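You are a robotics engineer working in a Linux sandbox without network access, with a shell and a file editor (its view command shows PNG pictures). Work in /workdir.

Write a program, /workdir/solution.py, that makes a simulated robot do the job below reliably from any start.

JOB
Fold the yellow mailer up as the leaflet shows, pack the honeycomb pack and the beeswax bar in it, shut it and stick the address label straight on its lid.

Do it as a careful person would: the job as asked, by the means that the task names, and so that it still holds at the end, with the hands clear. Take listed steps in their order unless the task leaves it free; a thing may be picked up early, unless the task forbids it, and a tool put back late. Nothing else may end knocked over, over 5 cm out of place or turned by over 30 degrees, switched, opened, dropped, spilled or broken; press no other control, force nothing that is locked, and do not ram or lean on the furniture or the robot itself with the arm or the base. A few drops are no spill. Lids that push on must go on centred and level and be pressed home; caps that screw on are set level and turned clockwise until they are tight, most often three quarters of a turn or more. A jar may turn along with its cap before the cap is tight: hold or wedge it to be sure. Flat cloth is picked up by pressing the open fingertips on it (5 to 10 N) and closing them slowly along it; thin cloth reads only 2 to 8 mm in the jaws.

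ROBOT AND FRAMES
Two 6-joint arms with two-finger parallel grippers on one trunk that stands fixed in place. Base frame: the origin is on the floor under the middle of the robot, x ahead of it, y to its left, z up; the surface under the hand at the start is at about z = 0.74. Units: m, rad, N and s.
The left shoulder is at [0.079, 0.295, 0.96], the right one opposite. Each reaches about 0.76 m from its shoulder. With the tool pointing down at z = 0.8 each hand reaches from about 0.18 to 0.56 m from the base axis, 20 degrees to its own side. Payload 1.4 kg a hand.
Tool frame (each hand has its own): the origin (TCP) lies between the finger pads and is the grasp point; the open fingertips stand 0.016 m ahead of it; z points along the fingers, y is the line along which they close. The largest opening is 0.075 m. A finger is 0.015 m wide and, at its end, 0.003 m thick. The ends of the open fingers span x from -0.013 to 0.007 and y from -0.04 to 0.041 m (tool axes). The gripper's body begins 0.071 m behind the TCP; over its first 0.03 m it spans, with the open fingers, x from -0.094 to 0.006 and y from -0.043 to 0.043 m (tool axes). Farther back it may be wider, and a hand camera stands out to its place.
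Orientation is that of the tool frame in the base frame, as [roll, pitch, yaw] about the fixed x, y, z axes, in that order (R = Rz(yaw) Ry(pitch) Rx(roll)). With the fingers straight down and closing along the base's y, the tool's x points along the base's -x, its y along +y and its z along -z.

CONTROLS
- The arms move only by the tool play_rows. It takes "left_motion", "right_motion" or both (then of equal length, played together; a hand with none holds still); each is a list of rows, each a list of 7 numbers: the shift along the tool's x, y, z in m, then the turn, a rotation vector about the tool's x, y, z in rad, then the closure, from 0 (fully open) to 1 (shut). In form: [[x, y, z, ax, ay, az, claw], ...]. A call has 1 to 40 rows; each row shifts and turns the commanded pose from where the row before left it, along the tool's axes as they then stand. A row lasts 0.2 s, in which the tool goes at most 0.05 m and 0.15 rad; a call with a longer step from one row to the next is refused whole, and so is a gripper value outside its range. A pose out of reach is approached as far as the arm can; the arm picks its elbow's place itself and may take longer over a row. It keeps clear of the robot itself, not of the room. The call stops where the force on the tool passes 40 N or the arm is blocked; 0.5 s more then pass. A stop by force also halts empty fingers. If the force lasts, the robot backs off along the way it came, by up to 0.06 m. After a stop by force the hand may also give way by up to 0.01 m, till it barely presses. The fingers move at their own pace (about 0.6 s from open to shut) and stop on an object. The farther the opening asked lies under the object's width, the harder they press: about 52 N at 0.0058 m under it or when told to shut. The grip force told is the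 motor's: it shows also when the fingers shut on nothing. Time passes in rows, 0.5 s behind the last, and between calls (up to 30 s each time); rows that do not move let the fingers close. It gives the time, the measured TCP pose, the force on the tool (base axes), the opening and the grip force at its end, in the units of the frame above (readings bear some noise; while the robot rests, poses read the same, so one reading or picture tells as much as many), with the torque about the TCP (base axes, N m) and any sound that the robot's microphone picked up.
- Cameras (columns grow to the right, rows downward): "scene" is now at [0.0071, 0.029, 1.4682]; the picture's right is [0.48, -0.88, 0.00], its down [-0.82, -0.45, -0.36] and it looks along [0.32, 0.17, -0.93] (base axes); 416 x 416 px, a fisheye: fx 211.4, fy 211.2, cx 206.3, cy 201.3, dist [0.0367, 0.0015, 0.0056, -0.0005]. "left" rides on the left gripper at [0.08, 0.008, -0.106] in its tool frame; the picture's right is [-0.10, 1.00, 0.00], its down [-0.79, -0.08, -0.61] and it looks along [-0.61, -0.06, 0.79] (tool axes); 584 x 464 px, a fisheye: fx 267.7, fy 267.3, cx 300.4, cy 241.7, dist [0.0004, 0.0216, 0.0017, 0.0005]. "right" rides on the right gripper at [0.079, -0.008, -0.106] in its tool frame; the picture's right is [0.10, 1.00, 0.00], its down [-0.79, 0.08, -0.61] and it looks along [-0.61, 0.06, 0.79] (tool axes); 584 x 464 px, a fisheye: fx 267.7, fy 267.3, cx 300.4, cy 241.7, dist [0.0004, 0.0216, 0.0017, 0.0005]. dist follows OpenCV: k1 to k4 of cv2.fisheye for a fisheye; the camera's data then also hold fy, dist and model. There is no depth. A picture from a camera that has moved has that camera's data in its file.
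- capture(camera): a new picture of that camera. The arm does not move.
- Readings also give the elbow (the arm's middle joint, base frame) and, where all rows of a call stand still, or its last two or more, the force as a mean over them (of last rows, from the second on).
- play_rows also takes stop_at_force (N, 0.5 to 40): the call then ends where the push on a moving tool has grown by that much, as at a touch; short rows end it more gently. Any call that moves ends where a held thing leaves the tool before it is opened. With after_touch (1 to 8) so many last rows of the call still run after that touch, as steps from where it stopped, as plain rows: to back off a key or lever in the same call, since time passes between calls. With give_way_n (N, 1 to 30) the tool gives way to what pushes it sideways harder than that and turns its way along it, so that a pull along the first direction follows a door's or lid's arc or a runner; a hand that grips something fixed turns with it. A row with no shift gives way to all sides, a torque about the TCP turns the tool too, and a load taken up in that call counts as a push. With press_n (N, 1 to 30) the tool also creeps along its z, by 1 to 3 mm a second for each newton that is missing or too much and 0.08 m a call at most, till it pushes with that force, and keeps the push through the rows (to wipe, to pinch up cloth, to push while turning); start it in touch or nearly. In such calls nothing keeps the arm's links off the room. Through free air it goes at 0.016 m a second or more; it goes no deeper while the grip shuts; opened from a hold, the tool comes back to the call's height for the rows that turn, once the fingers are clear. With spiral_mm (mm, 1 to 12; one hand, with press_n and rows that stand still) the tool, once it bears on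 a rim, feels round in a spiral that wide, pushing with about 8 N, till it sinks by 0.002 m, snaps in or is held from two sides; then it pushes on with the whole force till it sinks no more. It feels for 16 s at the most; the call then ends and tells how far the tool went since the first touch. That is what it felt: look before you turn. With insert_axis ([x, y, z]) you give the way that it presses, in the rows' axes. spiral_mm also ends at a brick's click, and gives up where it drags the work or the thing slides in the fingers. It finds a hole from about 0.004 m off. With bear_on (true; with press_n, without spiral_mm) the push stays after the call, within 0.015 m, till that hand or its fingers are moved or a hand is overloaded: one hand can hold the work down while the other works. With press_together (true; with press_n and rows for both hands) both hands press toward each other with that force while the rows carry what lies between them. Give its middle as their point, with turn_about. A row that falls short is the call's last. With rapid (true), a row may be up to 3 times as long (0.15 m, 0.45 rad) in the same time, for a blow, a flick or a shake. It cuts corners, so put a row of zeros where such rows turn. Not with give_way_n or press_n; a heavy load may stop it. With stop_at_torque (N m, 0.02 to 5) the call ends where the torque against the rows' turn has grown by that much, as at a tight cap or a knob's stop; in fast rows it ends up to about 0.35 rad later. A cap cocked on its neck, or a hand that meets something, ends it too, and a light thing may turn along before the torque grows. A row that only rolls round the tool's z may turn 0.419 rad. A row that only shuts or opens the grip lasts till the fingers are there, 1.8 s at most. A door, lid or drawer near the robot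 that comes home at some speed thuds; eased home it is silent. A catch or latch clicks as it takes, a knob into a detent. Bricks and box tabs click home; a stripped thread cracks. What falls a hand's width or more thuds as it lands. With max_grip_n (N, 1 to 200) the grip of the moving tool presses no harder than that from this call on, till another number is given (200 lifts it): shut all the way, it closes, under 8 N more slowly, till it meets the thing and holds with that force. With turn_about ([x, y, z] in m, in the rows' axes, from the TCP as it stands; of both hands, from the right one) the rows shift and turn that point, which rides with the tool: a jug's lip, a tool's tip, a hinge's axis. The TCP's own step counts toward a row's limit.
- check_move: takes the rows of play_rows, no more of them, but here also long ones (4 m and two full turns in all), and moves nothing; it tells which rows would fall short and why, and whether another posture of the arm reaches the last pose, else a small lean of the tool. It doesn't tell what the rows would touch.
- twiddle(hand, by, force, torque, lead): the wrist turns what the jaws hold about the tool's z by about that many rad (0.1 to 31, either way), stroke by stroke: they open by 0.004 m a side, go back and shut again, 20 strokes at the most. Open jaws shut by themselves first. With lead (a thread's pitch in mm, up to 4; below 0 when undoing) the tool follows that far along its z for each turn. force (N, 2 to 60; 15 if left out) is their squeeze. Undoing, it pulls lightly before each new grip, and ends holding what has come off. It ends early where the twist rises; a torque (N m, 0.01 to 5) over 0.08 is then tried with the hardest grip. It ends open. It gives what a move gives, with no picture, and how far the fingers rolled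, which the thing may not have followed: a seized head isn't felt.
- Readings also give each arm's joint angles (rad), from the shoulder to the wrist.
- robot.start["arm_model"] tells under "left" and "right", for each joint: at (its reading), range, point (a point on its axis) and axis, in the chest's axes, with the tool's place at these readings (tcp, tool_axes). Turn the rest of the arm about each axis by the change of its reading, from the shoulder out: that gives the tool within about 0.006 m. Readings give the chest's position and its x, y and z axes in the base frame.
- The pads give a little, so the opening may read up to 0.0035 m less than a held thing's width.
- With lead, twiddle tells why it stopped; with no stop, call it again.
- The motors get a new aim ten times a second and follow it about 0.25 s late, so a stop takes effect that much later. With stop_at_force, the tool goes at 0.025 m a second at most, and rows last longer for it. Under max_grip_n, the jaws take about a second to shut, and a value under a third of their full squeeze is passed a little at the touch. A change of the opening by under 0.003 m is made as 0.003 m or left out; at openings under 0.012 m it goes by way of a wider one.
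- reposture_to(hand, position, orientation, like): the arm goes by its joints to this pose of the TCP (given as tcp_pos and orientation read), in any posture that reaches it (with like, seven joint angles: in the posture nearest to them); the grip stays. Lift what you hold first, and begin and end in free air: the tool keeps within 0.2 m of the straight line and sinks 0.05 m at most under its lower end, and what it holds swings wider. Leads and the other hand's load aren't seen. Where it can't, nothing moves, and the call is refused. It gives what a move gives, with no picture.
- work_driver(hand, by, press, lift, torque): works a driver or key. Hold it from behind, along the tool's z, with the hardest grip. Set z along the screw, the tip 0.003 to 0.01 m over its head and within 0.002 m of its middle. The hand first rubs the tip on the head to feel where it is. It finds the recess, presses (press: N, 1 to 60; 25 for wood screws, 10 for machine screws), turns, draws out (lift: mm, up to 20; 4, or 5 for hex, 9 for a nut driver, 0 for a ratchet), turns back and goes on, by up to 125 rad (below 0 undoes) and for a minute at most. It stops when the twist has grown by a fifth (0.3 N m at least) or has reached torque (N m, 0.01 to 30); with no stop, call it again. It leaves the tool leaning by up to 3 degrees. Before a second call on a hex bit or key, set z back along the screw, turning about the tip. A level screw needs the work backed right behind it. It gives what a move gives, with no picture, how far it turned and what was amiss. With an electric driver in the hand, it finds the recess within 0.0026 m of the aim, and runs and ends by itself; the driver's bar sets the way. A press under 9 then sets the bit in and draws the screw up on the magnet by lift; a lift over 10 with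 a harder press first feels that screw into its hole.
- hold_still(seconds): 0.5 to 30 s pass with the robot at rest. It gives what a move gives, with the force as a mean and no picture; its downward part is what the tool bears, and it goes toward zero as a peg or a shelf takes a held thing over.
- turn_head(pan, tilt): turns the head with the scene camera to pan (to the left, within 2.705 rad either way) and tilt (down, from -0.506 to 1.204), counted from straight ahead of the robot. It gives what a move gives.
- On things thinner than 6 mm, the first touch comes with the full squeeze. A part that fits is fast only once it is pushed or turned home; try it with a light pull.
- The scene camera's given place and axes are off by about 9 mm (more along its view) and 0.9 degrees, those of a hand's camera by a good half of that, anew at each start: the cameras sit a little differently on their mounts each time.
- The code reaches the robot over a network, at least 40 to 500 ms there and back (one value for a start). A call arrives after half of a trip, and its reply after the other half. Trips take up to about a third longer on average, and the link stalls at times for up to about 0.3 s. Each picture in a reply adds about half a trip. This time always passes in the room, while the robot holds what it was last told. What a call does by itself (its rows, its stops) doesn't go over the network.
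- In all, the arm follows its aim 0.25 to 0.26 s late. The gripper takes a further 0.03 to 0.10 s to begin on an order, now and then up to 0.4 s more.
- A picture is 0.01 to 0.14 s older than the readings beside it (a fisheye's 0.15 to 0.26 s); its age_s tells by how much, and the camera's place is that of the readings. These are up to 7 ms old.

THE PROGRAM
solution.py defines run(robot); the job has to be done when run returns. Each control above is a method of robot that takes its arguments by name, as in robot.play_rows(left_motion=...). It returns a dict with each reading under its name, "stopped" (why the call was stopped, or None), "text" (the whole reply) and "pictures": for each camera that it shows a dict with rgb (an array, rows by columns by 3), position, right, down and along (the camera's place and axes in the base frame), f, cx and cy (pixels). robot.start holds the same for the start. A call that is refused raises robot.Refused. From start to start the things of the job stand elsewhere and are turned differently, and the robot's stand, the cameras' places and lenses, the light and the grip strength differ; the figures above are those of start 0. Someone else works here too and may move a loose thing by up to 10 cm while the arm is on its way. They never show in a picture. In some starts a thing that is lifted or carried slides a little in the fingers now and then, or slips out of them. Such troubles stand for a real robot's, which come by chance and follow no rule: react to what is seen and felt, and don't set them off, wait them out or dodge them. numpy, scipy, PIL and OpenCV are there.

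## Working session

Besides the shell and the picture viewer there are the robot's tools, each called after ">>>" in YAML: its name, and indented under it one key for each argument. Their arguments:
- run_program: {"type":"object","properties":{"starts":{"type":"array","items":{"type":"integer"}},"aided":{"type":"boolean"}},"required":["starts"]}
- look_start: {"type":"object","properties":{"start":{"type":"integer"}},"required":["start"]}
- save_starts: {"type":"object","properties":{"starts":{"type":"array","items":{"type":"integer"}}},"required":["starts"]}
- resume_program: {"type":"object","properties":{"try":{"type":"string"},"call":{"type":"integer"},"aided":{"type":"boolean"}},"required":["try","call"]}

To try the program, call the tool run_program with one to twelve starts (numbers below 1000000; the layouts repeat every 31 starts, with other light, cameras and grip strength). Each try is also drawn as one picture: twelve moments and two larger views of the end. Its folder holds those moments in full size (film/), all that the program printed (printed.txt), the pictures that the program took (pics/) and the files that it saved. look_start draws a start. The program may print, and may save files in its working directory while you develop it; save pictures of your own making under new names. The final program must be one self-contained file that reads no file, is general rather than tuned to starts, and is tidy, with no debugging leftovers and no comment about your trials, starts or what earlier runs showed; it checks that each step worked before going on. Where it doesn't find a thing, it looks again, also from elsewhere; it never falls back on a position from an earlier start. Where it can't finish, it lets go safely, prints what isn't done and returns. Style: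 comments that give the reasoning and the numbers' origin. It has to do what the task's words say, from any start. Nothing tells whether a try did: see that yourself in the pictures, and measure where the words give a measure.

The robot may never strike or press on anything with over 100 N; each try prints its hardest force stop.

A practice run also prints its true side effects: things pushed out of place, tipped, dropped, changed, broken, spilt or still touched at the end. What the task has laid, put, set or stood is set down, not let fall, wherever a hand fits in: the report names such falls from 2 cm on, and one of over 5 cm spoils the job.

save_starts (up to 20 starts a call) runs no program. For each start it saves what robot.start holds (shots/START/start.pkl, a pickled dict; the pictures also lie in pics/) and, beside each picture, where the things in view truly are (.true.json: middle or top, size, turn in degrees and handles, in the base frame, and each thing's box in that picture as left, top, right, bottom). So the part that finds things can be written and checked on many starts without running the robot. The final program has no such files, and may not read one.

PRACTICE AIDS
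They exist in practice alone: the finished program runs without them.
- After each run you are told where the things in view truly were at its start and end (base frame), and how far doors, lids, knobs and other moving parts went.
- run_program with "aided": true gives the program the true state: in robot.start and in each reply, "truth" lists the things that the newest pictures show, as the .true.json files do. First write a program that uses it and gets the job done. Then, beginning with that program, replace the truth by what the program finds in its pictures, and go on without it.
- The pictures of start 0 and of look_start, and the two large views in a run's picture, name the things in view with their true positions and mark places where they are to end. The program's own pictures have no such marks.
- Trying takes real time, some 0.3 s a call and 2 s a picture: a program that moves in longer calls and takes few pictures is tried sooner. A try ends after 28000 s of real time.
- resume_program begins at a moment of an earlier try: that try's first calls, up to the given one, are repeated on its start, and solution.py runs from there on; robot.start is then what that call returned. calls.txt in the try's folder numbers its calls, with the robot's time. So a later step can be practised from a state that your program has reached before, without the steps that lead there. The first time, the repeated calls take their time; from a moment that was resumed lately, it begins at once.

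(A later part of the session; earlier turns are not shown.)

```bash
cd /workdir; ls; ls dev; wc -l dev/*.py
```

```text
__pycache__
blank.png
dev
m_scene.png
pics
runs
shots
solution.py
start0
tab.py
v.png
v2.png
base0.py
cal0.py
cal1.py
dry.py
dry2.py
dry3.py
e.py
e_label_exp.py
e_main.py
e_stages.py
e_survey.py
fit0.py
kfit.py
kfit2.py
last.sh
lg.sh
lib.py
mk.py
mk.sh
old
p_box.py
p_core.py
p_job.py
p_ops.py
p_plan.py
p_run.py
p_see.py
p_work.py
sm.sh
stubs.py
t_cal.py
t_edge.py
t_lay.py
t_plan.py
t_reach.py
t_station.py
util.py
view.py
x_dev.py
    31 dev/base0.py
    49 dev/cal0.py
    13 dev/cal1.py
    40 dev/dry.py
     8 dev/dry2.py
     9 dev/dry3.py
    16 dev/e.py
    79 dev/e_label_exp.py
    18 dev/e_main.py
    79 dev/e_stages.py
    32 dev/e_survey.py
    72 dev/fit0.py
    17 dev/kfit.py
    15 dev/kfit2.py
    13 dev/lib.py
    12 dev/mk.py
   112 dev/p_box.py
   320 dev/p_core.py
   767 dev/p_job.py
   898 dev/p_ops.py
    96 dev/p_plan.py
    13 dev/p_run.py
   237 dev/p_see.py
   278 dev/p_work.py
    42 dev/stubs.py
    40 dev/t_cal.py
    14 dev/t_edge.py
    18 dev/t_lay.py
    23 dev/t_plan.py
    25 dev/t_reach.py
    17 dev/t_station.py
    45 dev/util.py
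    89 dev/view.py
   133 dev/x_dev.py
  3670 total
```

```bash
cd /workdir; cat dev/p_core.py
```

```text
import itertools
import re
from functools import partial

import cv2
import numpy as np
from scipy.spatial import ConvexHull, cKDTree
from scipy.spatial.transform import Rotation
from scipy.stats import qmc

HANDS = ("left", "right")
TABLE = 0.74
X, Y, UP = np.eye(3)


def unit(v):
    v = np.asarray(v, float)
    return v / np.linalg.norm(v)


def rot(v):
    """Rotation matrix of a rotation vector (Rodrigues)."""
    return cv2.Rodrigues(np.asarray(v, float))[0]


def rotvec(R):
    return Rotation.from_matrix(R).as_rotvec()


def rx(deg):
    return rot([np.radians(deg), 0, 0])


def ry(deg):
    return rot([0, np.radians(deg), 0])


def rz(deg):
    return rot([0, 0, np.radians(deg)])


def cross(a, b):
    return np.array([a[1] * b[2] - a[2] * b[1], a[2] * b[0] - a[0] * b[2], a[0] * b[1] - a[1] * b[0]])


DOWN = np.diag([-1.0, 1.0, -1.0])
TIP = np.array([0.0, 0.0, 0.016])
JOINTS = [0, 1, 3, 4, 5, 6]
STIFFNESS = np.array([250, 300, 250, 12, 12, 9.0])


def skin(corners, spacing):
    """Points all over the convex hull of some corners, about spacing apart."""
    corners, points = np.array(corners, float), []
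    for a, b, c in corners[ConvexHull(corners).simplices]:
        n = int(max(np.linalg.norm(b - a), np.linalg.norm(c - a), np.linalg.norm(c - b)) / spacing) + 1
        points += [a + (b - a) * i / n + (c - a) * j / n for i in range(n + 1) for j in range(n + 1 - i)]
    points = np.array(points)
    return points[np.unique(np.round(points / spacing), axis=0, return_index=True)[1]]


def block(xs, ys, zs):
    return np.array([[x, y, z] for x in xs for y in ys for z in zs], float)


def tube(a, b, radius, rings):
    u = unit(cross(b - a, [0.3, 0.5, 0.8]))
    v = cross(unit(b - a), u)
    turn = np.arange(10)[:, None] * np.pi / 5
    return (np.linspace(a, b, rings)[:, None] + radius * (np.cos(turn) * u + np.sin(turn) * v)).reshape(-1, 3)


# The hand's shape in tool axes. A finger is a triangular blade: straight on the camera's side, sloping by 45 degrees on
# the other, 3 mm thick at its end. Behind it come the gripper's body, its motor and the camera on a stalk.
BLADE = np.r_[skin(np.r_[block((6, -6), (0, 3), (16,)), block((6,), (0, 22), (-55,)), block((-60,), (0, 24), (-35, -55))], 6),
              skin(np.r_[block((6,), (0, 22), (-55, -71)), block((-60,), (0, 24), (-35,)), block((-100,), (0, 28), (-45, -71))], 10)] / 1000
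PALM = np.r_[skin(block((-94, 6), (-43, 43), (-101, -71)), 12), tube(np.array([-44, 0, -101]), np.array([-44, 0, -200]), 33, 7),
             tube(np.array([-10, 0, -100]), np.array([80, 0, -122]), 12, 8), skin(block((68, 98), (-22, 22), (-136, -104)), 10)] / 1000


class Arm:
    """One arm's kinematics, as read and as it truly stands."""

    load = np.zeros((0, 3))

    def __init__(self, name, start):
        m = start["arm_model"][name]
        self.name = name
        chest = np.array(start["chest position"])
        self.at = np.array(m["at"])[JOINTS]
        self.range = np.array(m["range"])[JOINTS]
        self.point = np.array(m["point"])[JOINTS] + chest
        self.axis = np.array([unit(m["axis"][j]) for j in JOINTS])
        self.tcp = np.array(m["tcp"]) + chest
        self.tool = Rotation.from_matrix(np.array(m["tool_axes"]).T).as_matrix()
        # errors: 6 joint offsets, foot turn and shift, camera mount turn and shift
        self.err = np.zeros(18)
        self.aim = None
        self.miss = 0.0  # dev
        self.read(start)
        self.sync()
        self.q_home = self.q

    def read(self, reply):
        n = self.name
        self.q = np.array(reply[n + "_joint angles"])[JOINTS]
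        self.p = np.array(reply[n + "_tcp_pos"])
        self.R = Rotation.from_euler("xyz", reply[n + "_orientation"]).as_matrix()
        self.force = np.array(reply.get(n + "_mean force", reply[n + "_wrist_force"]))
        self.width = reply[n + "_grip_width"]

    def sync(self):
        self.cmd = (self.p, self.R)
        self.aim = Aim(*self.pose(), self.aim.claw if self.aim else 0.0)
        self.q_goal = self.q

    def chain(self, q):
        R, t = np.eye(3), np.zeros(3)
        axes, points = [], []
        for j in range(6):
            a, p = R @ self.axis[j], R @ self.point[j] + t
            axes.append(a)
            points.append(p)
            Q = rot(a * (q[j] - self.at[j]))
            R, t = Q @ R, Q @ (t - p) + p
        return R @ self.tcp + t, R @ self.tool, np.array(axes), np.array(points)

    def true_chain(self, q, err=None):
        err = self.err if err is None else err
        p, R, axes, points = self.chain(q + err[:6])
        F, foot = rot(err[6:9]), self.point[0]
        return F @ (p - foot) + foot + err[9:12], F @ R, axes @ F.T, (points - foot) @ F.T + foot + err[9:12]

    def exact_q(self):
        """Joint angles refined by the pose reading, which has more digits."""
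        p, R, axes, points = self.chain(self.q)
        J = np.vstack([np.cross(axes, p - points).T, axes.T * 0.1])
        e = np.r_[self.p - p, rotvec(self.R @ R.T) * 0.1]
        return self.q + np.linalg.solve(J.T @ J + 1e-4 * np.eye(6), J.T @ e)

    def pose(self):
        """True place of the shut fingertips and the tool's axes."""
        p, R = self.true_chain(self.exact_q())[:2]
        return p + R @ TIP, R

    def solve(self, tip, R, q):
        """Joint angles for a true pose, and how far they miss it."""
        p = tip - R @ TIP
        for _ in range(40):
            pq, Rq, axes, points = self.true_chain(q)
            e = np.r_[p - pq, rotvec(R @ Rq.T) * 0.2]
            miss = np.linalg.norm(e)
            if miss < 2e-5:
                break
            J = np.vstack([np.cross(axes, pq - points).T, axes.T * 0.2])
            step = np.linalg.solve(J.T @ J + 1e-5 * np.eye(6), J.T @ e)
            step *= min(1.0, 0.4 / np.abs(step).max())
            new = np.clip(q + step, self.range[:, 0] + 0.01, self.range[:, 1] - 0.01)
            if np.abs(new - q).max() < 1e-5:
                break
            q = new
        return q, miss

    def posture(self, aim):
        """The joint angles for an aim; None unless there is room to spare at the joints and the elbow is not yet straight."""
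        # the fourth joint lies about 0.25 m behind the fingertips, which rules most poses out at once
        if np.linalg.norm(aim.tip() + aim.R @ [-0.044, 0, -0.256] - self.point[1]) > 0.55:
            return None
        q, miss = self.solve(aim.tip(), aim.R, self.q_home)
        points = self.chain(q)[3]
        spare = np.minimum(q - self.range[:, 0], self.range[:, 1] - q).min()
        return q if miss < 1e-3 and spare > 0.08 and np.linalg.norm(points[3] - points[1]) < 0.497 else None

    def aim_at(self, q, claw):
        p, R = self.true_chain(q)[:2]
        return Aim(p + R @ TIP, R, claw)

    def shape(self, q, claw):
        """Points on the hand, the wrist and the forearm."""
        p, R, axes, at = self.true_chain(q)
        finger = BLADE + [0, 0.0375 * (1 - claw), 0]
        return np.r_[np.r_[finger, finger * [1, -1, 1], PALM, self.load] @ R.T + p, tube(at[3] - 0.038 * axes[3], at[3] + 0.038 * axes[3], 0.033, 5),
                     tube(at[4] - 0.07 * axes[4], at[4] + 0.02 * axes[4], 0.03, 6), tube(at[3], at[2] + 0.04 * UP, 0.03, 14)]

    def sweep(self, aims):
        return np.vstack([self.shape(self.solve(aim.tip(), aim.R, self.q_home)[0], aim.claw) for aim in aims])

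    def row(self, aim):
        """The row that takes the commanded pose to an aim."""
        self.q_goal, miss = self.solve(aim.tip(), aim.R, self.q_goal)
        self.miss = max(self.miss, miss)  # dev
        axes, points = self.true_chain(self.q_goal)[2:]
        p, R = self.chain(self.q_goal + (np.cross(axes, aim.p - points) @ aim.push + axes @ aim.twist) / STIFFNESS)[:2]
        p0, R0 = self.cmd
        shift, turn = R0.T @ (p - p0), rotvec(R0.T @ R)
        # a row that would be too long is cut to the limit; the next one makes up for it
        part = 1 / max(1, np.linalg.norm(shift) / 0.0495, np.linalg.norm(turn) / 0.149)
        self.cmd, self.aim = (p0 + R0 @ shift * part, R0 @ rot(turn * part)), aim
        return [float(v) for v in np.r_[shift * part, turn * part, aim.claw]]

    def where(self):
        """True place of the tool point that the last aim was about."""
        tip, R = self.pose()
        return tip + R @ (self.aim.at - TIP)


class Aim:
    """Where a point of the tool (at) is to be, the tool's axes, the closure and the force it is to exert."""

    twist = np.zeros(3)

    def __init__(self, p, R, claw, at=TIP, push=(0, 0, 0), twist=(0, 0, 0)):
        self.p, self.R, self.claw = np.asarray(p, float), R, float(claw)
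        self.at, self.push, self.twist = np.asarray(at, float), np.asarray(push, float), np.asarray(twist, float)

    def tip(self):
        return self.p + self.R @ (TIP - self.at)

    def but(self, shift=0.0, **changes):
        values = dict(p=self.p + shift, R=self.R, claw=self.claw, at=self.at, push=self.push, twist=self.twist)
        return Aim(**{**values, **changes})

    def turned(self, point, Q):
        return self.but(p=point + Q @ (self.p - point), R=Q @ self.R)

    def toward(self, other, t):
        p = self.p + self.R @ (other.at - self.at)
        R = self.R @ rot(rotvec(self.R.T @ other.R) * t)
        return Aim(p + (other.p - p) * t, R, other.claw, other.at, self.push + (other.push - self.push) * t,
                   self.twist + (other.twist - self.twist) * t)


class Rig:
    def __init__(self, robot):
        self.robot = robot
        self.reply, self.clicks = robot.start, 0
        self.arms = {h: Arm(h, robot.start) for h in HANDS}

    def note(self, reply):
        self.reply = reply
        self.clicks += (reply.get("heard") or "").count("click")
        for arm in self.arms.values():
            arm.read(reply)
        return reply

    def anchor(self, hand):
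        """Rows are relative; an absolute order to stay put tells what the commanded pose is."""
        arm = self.arms[hand]
        p, R = arm.p, arm.R
        try:
            self.note(self.robot.reposture_to(hand=hand, position=p.tolist(), like=list(self.reply[hand + "_joint angles"]),
                                              orientation=Rotation.from_matrix(R).as_euler("xyz").tolist()))
        except self.robot.Refused:
            pass
        arm.sync()
        arm.cmd = (p, R)

    def move(self, paths, step=0.035, turn=0.12, rest=0, tries=3, **options):
        """paths: {hand: [Aim, ...]}, equally long, with straight lines between. Tells whether all was played."""
        steps = {hand: [] for hand in paths}
        for goals in zip(*paths.values()):
            starts = [(steps[hand] or [self.arms[hand].aim])[-1] for hand in paths]
            n = max(max(1, np.linalg.norm(b.tip() - a.tip()) / step, np.linalg.norm(rotvec(a.R.T @ b.R)) / turn, np.linalg.norm(b.push - a.push) / 3)
                    for a, b in zip(starts, goals))
            for hand, a, b in zip(paths, starts, goals):
                steps[hand] += [a.toward(b, t) for t in np.linspace(0, 1, int(np.ceil(n - 1e-6)) + 1)[1:]]
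        steps = {hand: aims + aims[-1:] * rest for hand, aims in steps.items()}
        count = len(steps[hand])
        for first in range(0, count, 40):
            rows = {hand + "_motion": [self.arms[hand].row(aim) for aim in aims[first:first + 40]] for hand, aims in steps.items()}
            self.misses(paths)  # dev
            reply = self.note(self.robot.play_rows(**rows, **options))
            if reply["stopped"] or "out of reach" in reply["text"]:
                print("stopped:", reply["stopped"], [l for l in reply["text"].split("\n") if "out of reach" in l])  # dev
                # a stop voids the commands of both arms, so a hand that was holding has to bear on again
                resting = {hand: [arm.aim] for hand, arm in self.arms.items() if hand not in paths}
                for hand in HANDS:
                    self.anchor(hand)
                if resting and tries:
                    self.move(resting, tries=0)
                # Card that springs off a finger counts as a thing lost, and a row that falls short ends the call.
                # Only a blocked moving hand is a reason to give up.
                short = re.search(r"out of reach.*?row (\d+)", reply["text"])
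                row = re.search(r"row (\d+) \((\w+) hand", reply["stopped"] or "")
                if not tries or reply["stopped"] and (not row or row[2] in paths and "left the tool" not in reply["stopped"]):
                    return False
                done = first + (int(row[1]) - 1 if row else int(short[1]) if short else count)
                return done >= count or self.move({hand: aims[done:] for hand, aims in steps.items()}, step, turn, 0, tries - 1, **options)
        return True

    def go(self, hand, *path, **options):
        return self.move({hand: path}, **options)

    def wait(self, seconds):
        self.note(self.robot.hold_still(seconds=seconds))


def tool(jaws, camera, lean=0.0, pitch=0.0):
    """Tool axes: fingers down, closing along jaws, the camera on the given side; the tips are then swung
    away from the camera by pitch and toward jaws by lean (degrees)."""
    x = cross(UP, jaws)
    x = unit(x) * np.sign(x @ camera)
    R = np.c_[x, cross(-UP, x), -UP]
    return rot(cross(-UP, unit(jaws)) * np.radians(lean)) @ rot(cross(UP, x) * np.radians(pitch)) @ R


def fingertip(R, toward, opening):
    """The tool point at the gripping face's end, on the finger that lies toward this direction. It is the corner
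    on the camera's side, which is lowest when the tips swing away from the camera."""
    return TIP + [0.006, np.sign(R[:, 1] @ toward) * opening / 2000, 0]


def corner(R):
    """The lowest corner of the shut fingertips."""
    return TIP + [0.006, -0.003 * np.sign(R[2, 1]), 0]


def claw(opening):
    """The closure for an opening in mm."""
    return 1 - opening / 75
```

```bash
cd /workdir; cat dev/p_box.py
```

```text
# The blank as it lies flat, in mm: x to its right, y toward the lid, origin in the middle of the floor.
# Each panel: its parent, a point of its crease, the way it points from there, and its outline.
CARD = 2.6
PANELS = {
    "floor": (None, (0, 0), (0, 1), [(-98, -59), (98, -59), (98, 59), (-98, 59)]),
    "front": ("floor", (0, -59), (0, -1), [(-94.7, -59), (-94.7, -116.5), (94.7, -116.5), (94.7, -59)]),
    "back": ("floor", (0, 59), (0, 1), [(94.7, 59), (94.7, 117), (-94.7, 117), (-94.7, 59)]),
    "lid": ("back", (0, 117), (0, 1), [(87, 117), (87, 231.7), (-87, 231.7), (-87, 117)]),
    "tuck": ("lid", (0, 231.7), (0, 1), [(82.5, 231.7), (82.5, 262), (80, 274), (74, 281), (64, 284), (-64, 284),
                                         (-74, 281), (-80, 274), (-82.5, 262), (-82.5, 231.7)]),
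}
SIDE_PANELS = {
    "front ear": ("front", (94.7, -88), [(94.7, -114.8), (123, -113.2), (148.5, -100), (148.5, -62), (94.7, -62)]),
    "back ear": ("back", (94.7, 88), [(94.7, 62), (148.5, 62), (148.5, 100), (123, 113.2), (94.7, 114.8)]),
    "wing": ("lid", (87, 188), [(87, 119.5), (100, 123.5), (110, 131), (122, 146), (135.5, 168), (135.5, 209), (87, 225.5)]),
    "outer": ("floor", (98, 0), [(98, -60.5), (156, -60.5), (156, 60.5), (98, 60.5)]),
    "top": ("outer", (156, 0), [(156, -56.5), (163, -56.3), (163, 56.3), (156, 56.5)]),
    "inner": ("top", (163, 0), [(163, -56.3), (218, -53.5), (218, 53.5), (163, 56.3)]),
}
SIGN = {"left": -1, "right": 1}
for _side, _s in SIGN.items():
    for _name, (_parent, _at, _outline) in SIDE_PANELS.items():
        PANELS[f"{_side} {_name}"] = (f"{_side} {_parent}" if _parent in SIDE_PANELS else _parent, (_s * _at[0], _at[1]), (_s, 0),
                                      [(_s * x, y) for x, y in _outline[::_s]])
SLABS = [(name, np.array([(x, y, z) for x, y in outline for z in (-CARD / 2, CARD / 2)])) for name, (*_, outline) in PANELS.items()]
SLABS += [(side + " inner", block((s * 218, s * 220.5), (t * 21, t * 41), (-CARD / 2, CARD / 2))) for side, s in SIGN.items() for t in (-1, 1)]
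FACES = {name: skin([(x, y, z) for x, y in panel[3] for z in (-0.1, 0.1)], 5) for name, panel in PANELS.items()}


class Box:
    """Where the mailer is and how far each crease is folded (degrees)."""

    def __init__(self, x, y, yaw, angles=None):
        self.x, self.y, self.yaw = x, y, yaw
        self.angles = dict.fromkeys(PANELS, 0.0) if angles is None else dict(angles)

    @property
    def R(self):
        return rz(self.yaw)

    def p(self, x, y, z):
        """A place given in the mailer's axes (mm over the table), in the base frame."""
        return np.array([self.x, self.y, TABLE]) + self.R @ np.array([x, y, z], float) / 1000

    def local(self, p):
        return self.R.T @ (p - [self.x, self.y, TABLE]) * 1000

    def frames(self, angles=None):
        """For each panel the turn and shift that take the flat card's middle plane to the mailer's axes."""
        angles = {**self.angles, **(angles or {})}
        frames = {"floor": (np.eye(3), np.array([0, 0, CARD / 2]))}
        for name, (parent, at, out, _) in PANELS.items():
            if parent:
                R, t = frames[parent]
                Q, at = rot(np.array([out[1], -out[0], 0]) * np.radians(angles[name])), np.array([*at, 0])
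                frames[name] = (R @ Q, t + R @ (at - Q @ at))
        return frames

    def on(self, name, point, angles=None):
        """A point of a panel (as given on the flat blank) and the panel's axes, in the base frame."""
        R, t = self.frames(angles)[name]
        return self.p(*(R @ np.array(point, float) + t)), self.R @ R

    def at(self, x, y, yaw, **angles):
        return Box(x, y, yaw, {**self.angles, **angles})

    def bodies(self):
        """The corners of each convex part, in the base frame."""
        frames, R, middle = self.frames(), self.R, self.p(0, 0, 0)
        return [(corners @ frames[name][0].T + frames[name][1]) @ R.T / 1000 + middle for name, corners in SLABS]

    def standing(self, angles=None, but=()):
        """Points on all the card that stands clear of the table."""
        points = np.vstack([FACES[name] @ R.T + t for name, (R, t) in self.frames(angles).items() if name == "floor" or name not in but])
        return points[points[:, 2] > 12] @ self.R.T / 1000 + self.p(0, 0, 0)

    def spots(self):
        """Places (mailer's axes) where a fingertip can press: on card that lies flat, away from edges and from what stands."""
        frames = self.frames()
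        flat = np.zeros((420, 460), np.uint8)
        for name, (*_, outline) in PANELS.items():
            if frames[name][0][2, 2] > 0.99:
                cv2.fillPoly(flat, [np.int32(outline) + [230, 125]], 1)
        inside = cv2.distanceTransform(flat, cv2.DIST_L2, 5)
        spots = np.array([(x, y, CARD) for x in range(-210, 211, 15) for y in range(-105, 280, 15) if inside[y + 125, x + 230] > 22])
        standing = self.standing()
        if len(standing):
            tree = cKDTree((standing - self.p(0, 0, 0)) @ self.R[:, :2] * 1000)
            spots = spots[tree.query(spots[:, :2])[0] > 70]
        return spots


class Thing:
    """A block that stands on the table: its middle, the way its length points, and its size in mm."""

    def __init__(self, x, y, yaw, size, base=TABLE):
        self.x, self.y, self.yaw, self.size, self.base = x, y, yaw, size, base

    def p(self, x, y, z):
        return np.array([self.x, self.y, self.base]) + rz(self.yaw) @ np.array([x, y, z], float) / 1000

    def at(self, x, y, yaw):
        return Thing(x, y, yaw, self.size, self.base)

    def bodies(self):
        length, width, height = self.size
        return [block((-length / 2, length / 2), (-width / 2, width / 2), (0, height)) @ rz(self.yaw).T / 1000 + self.p(0, 0, 0)]

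    def points(self):
        return skin(self.bodies()[0], 0.006)
```

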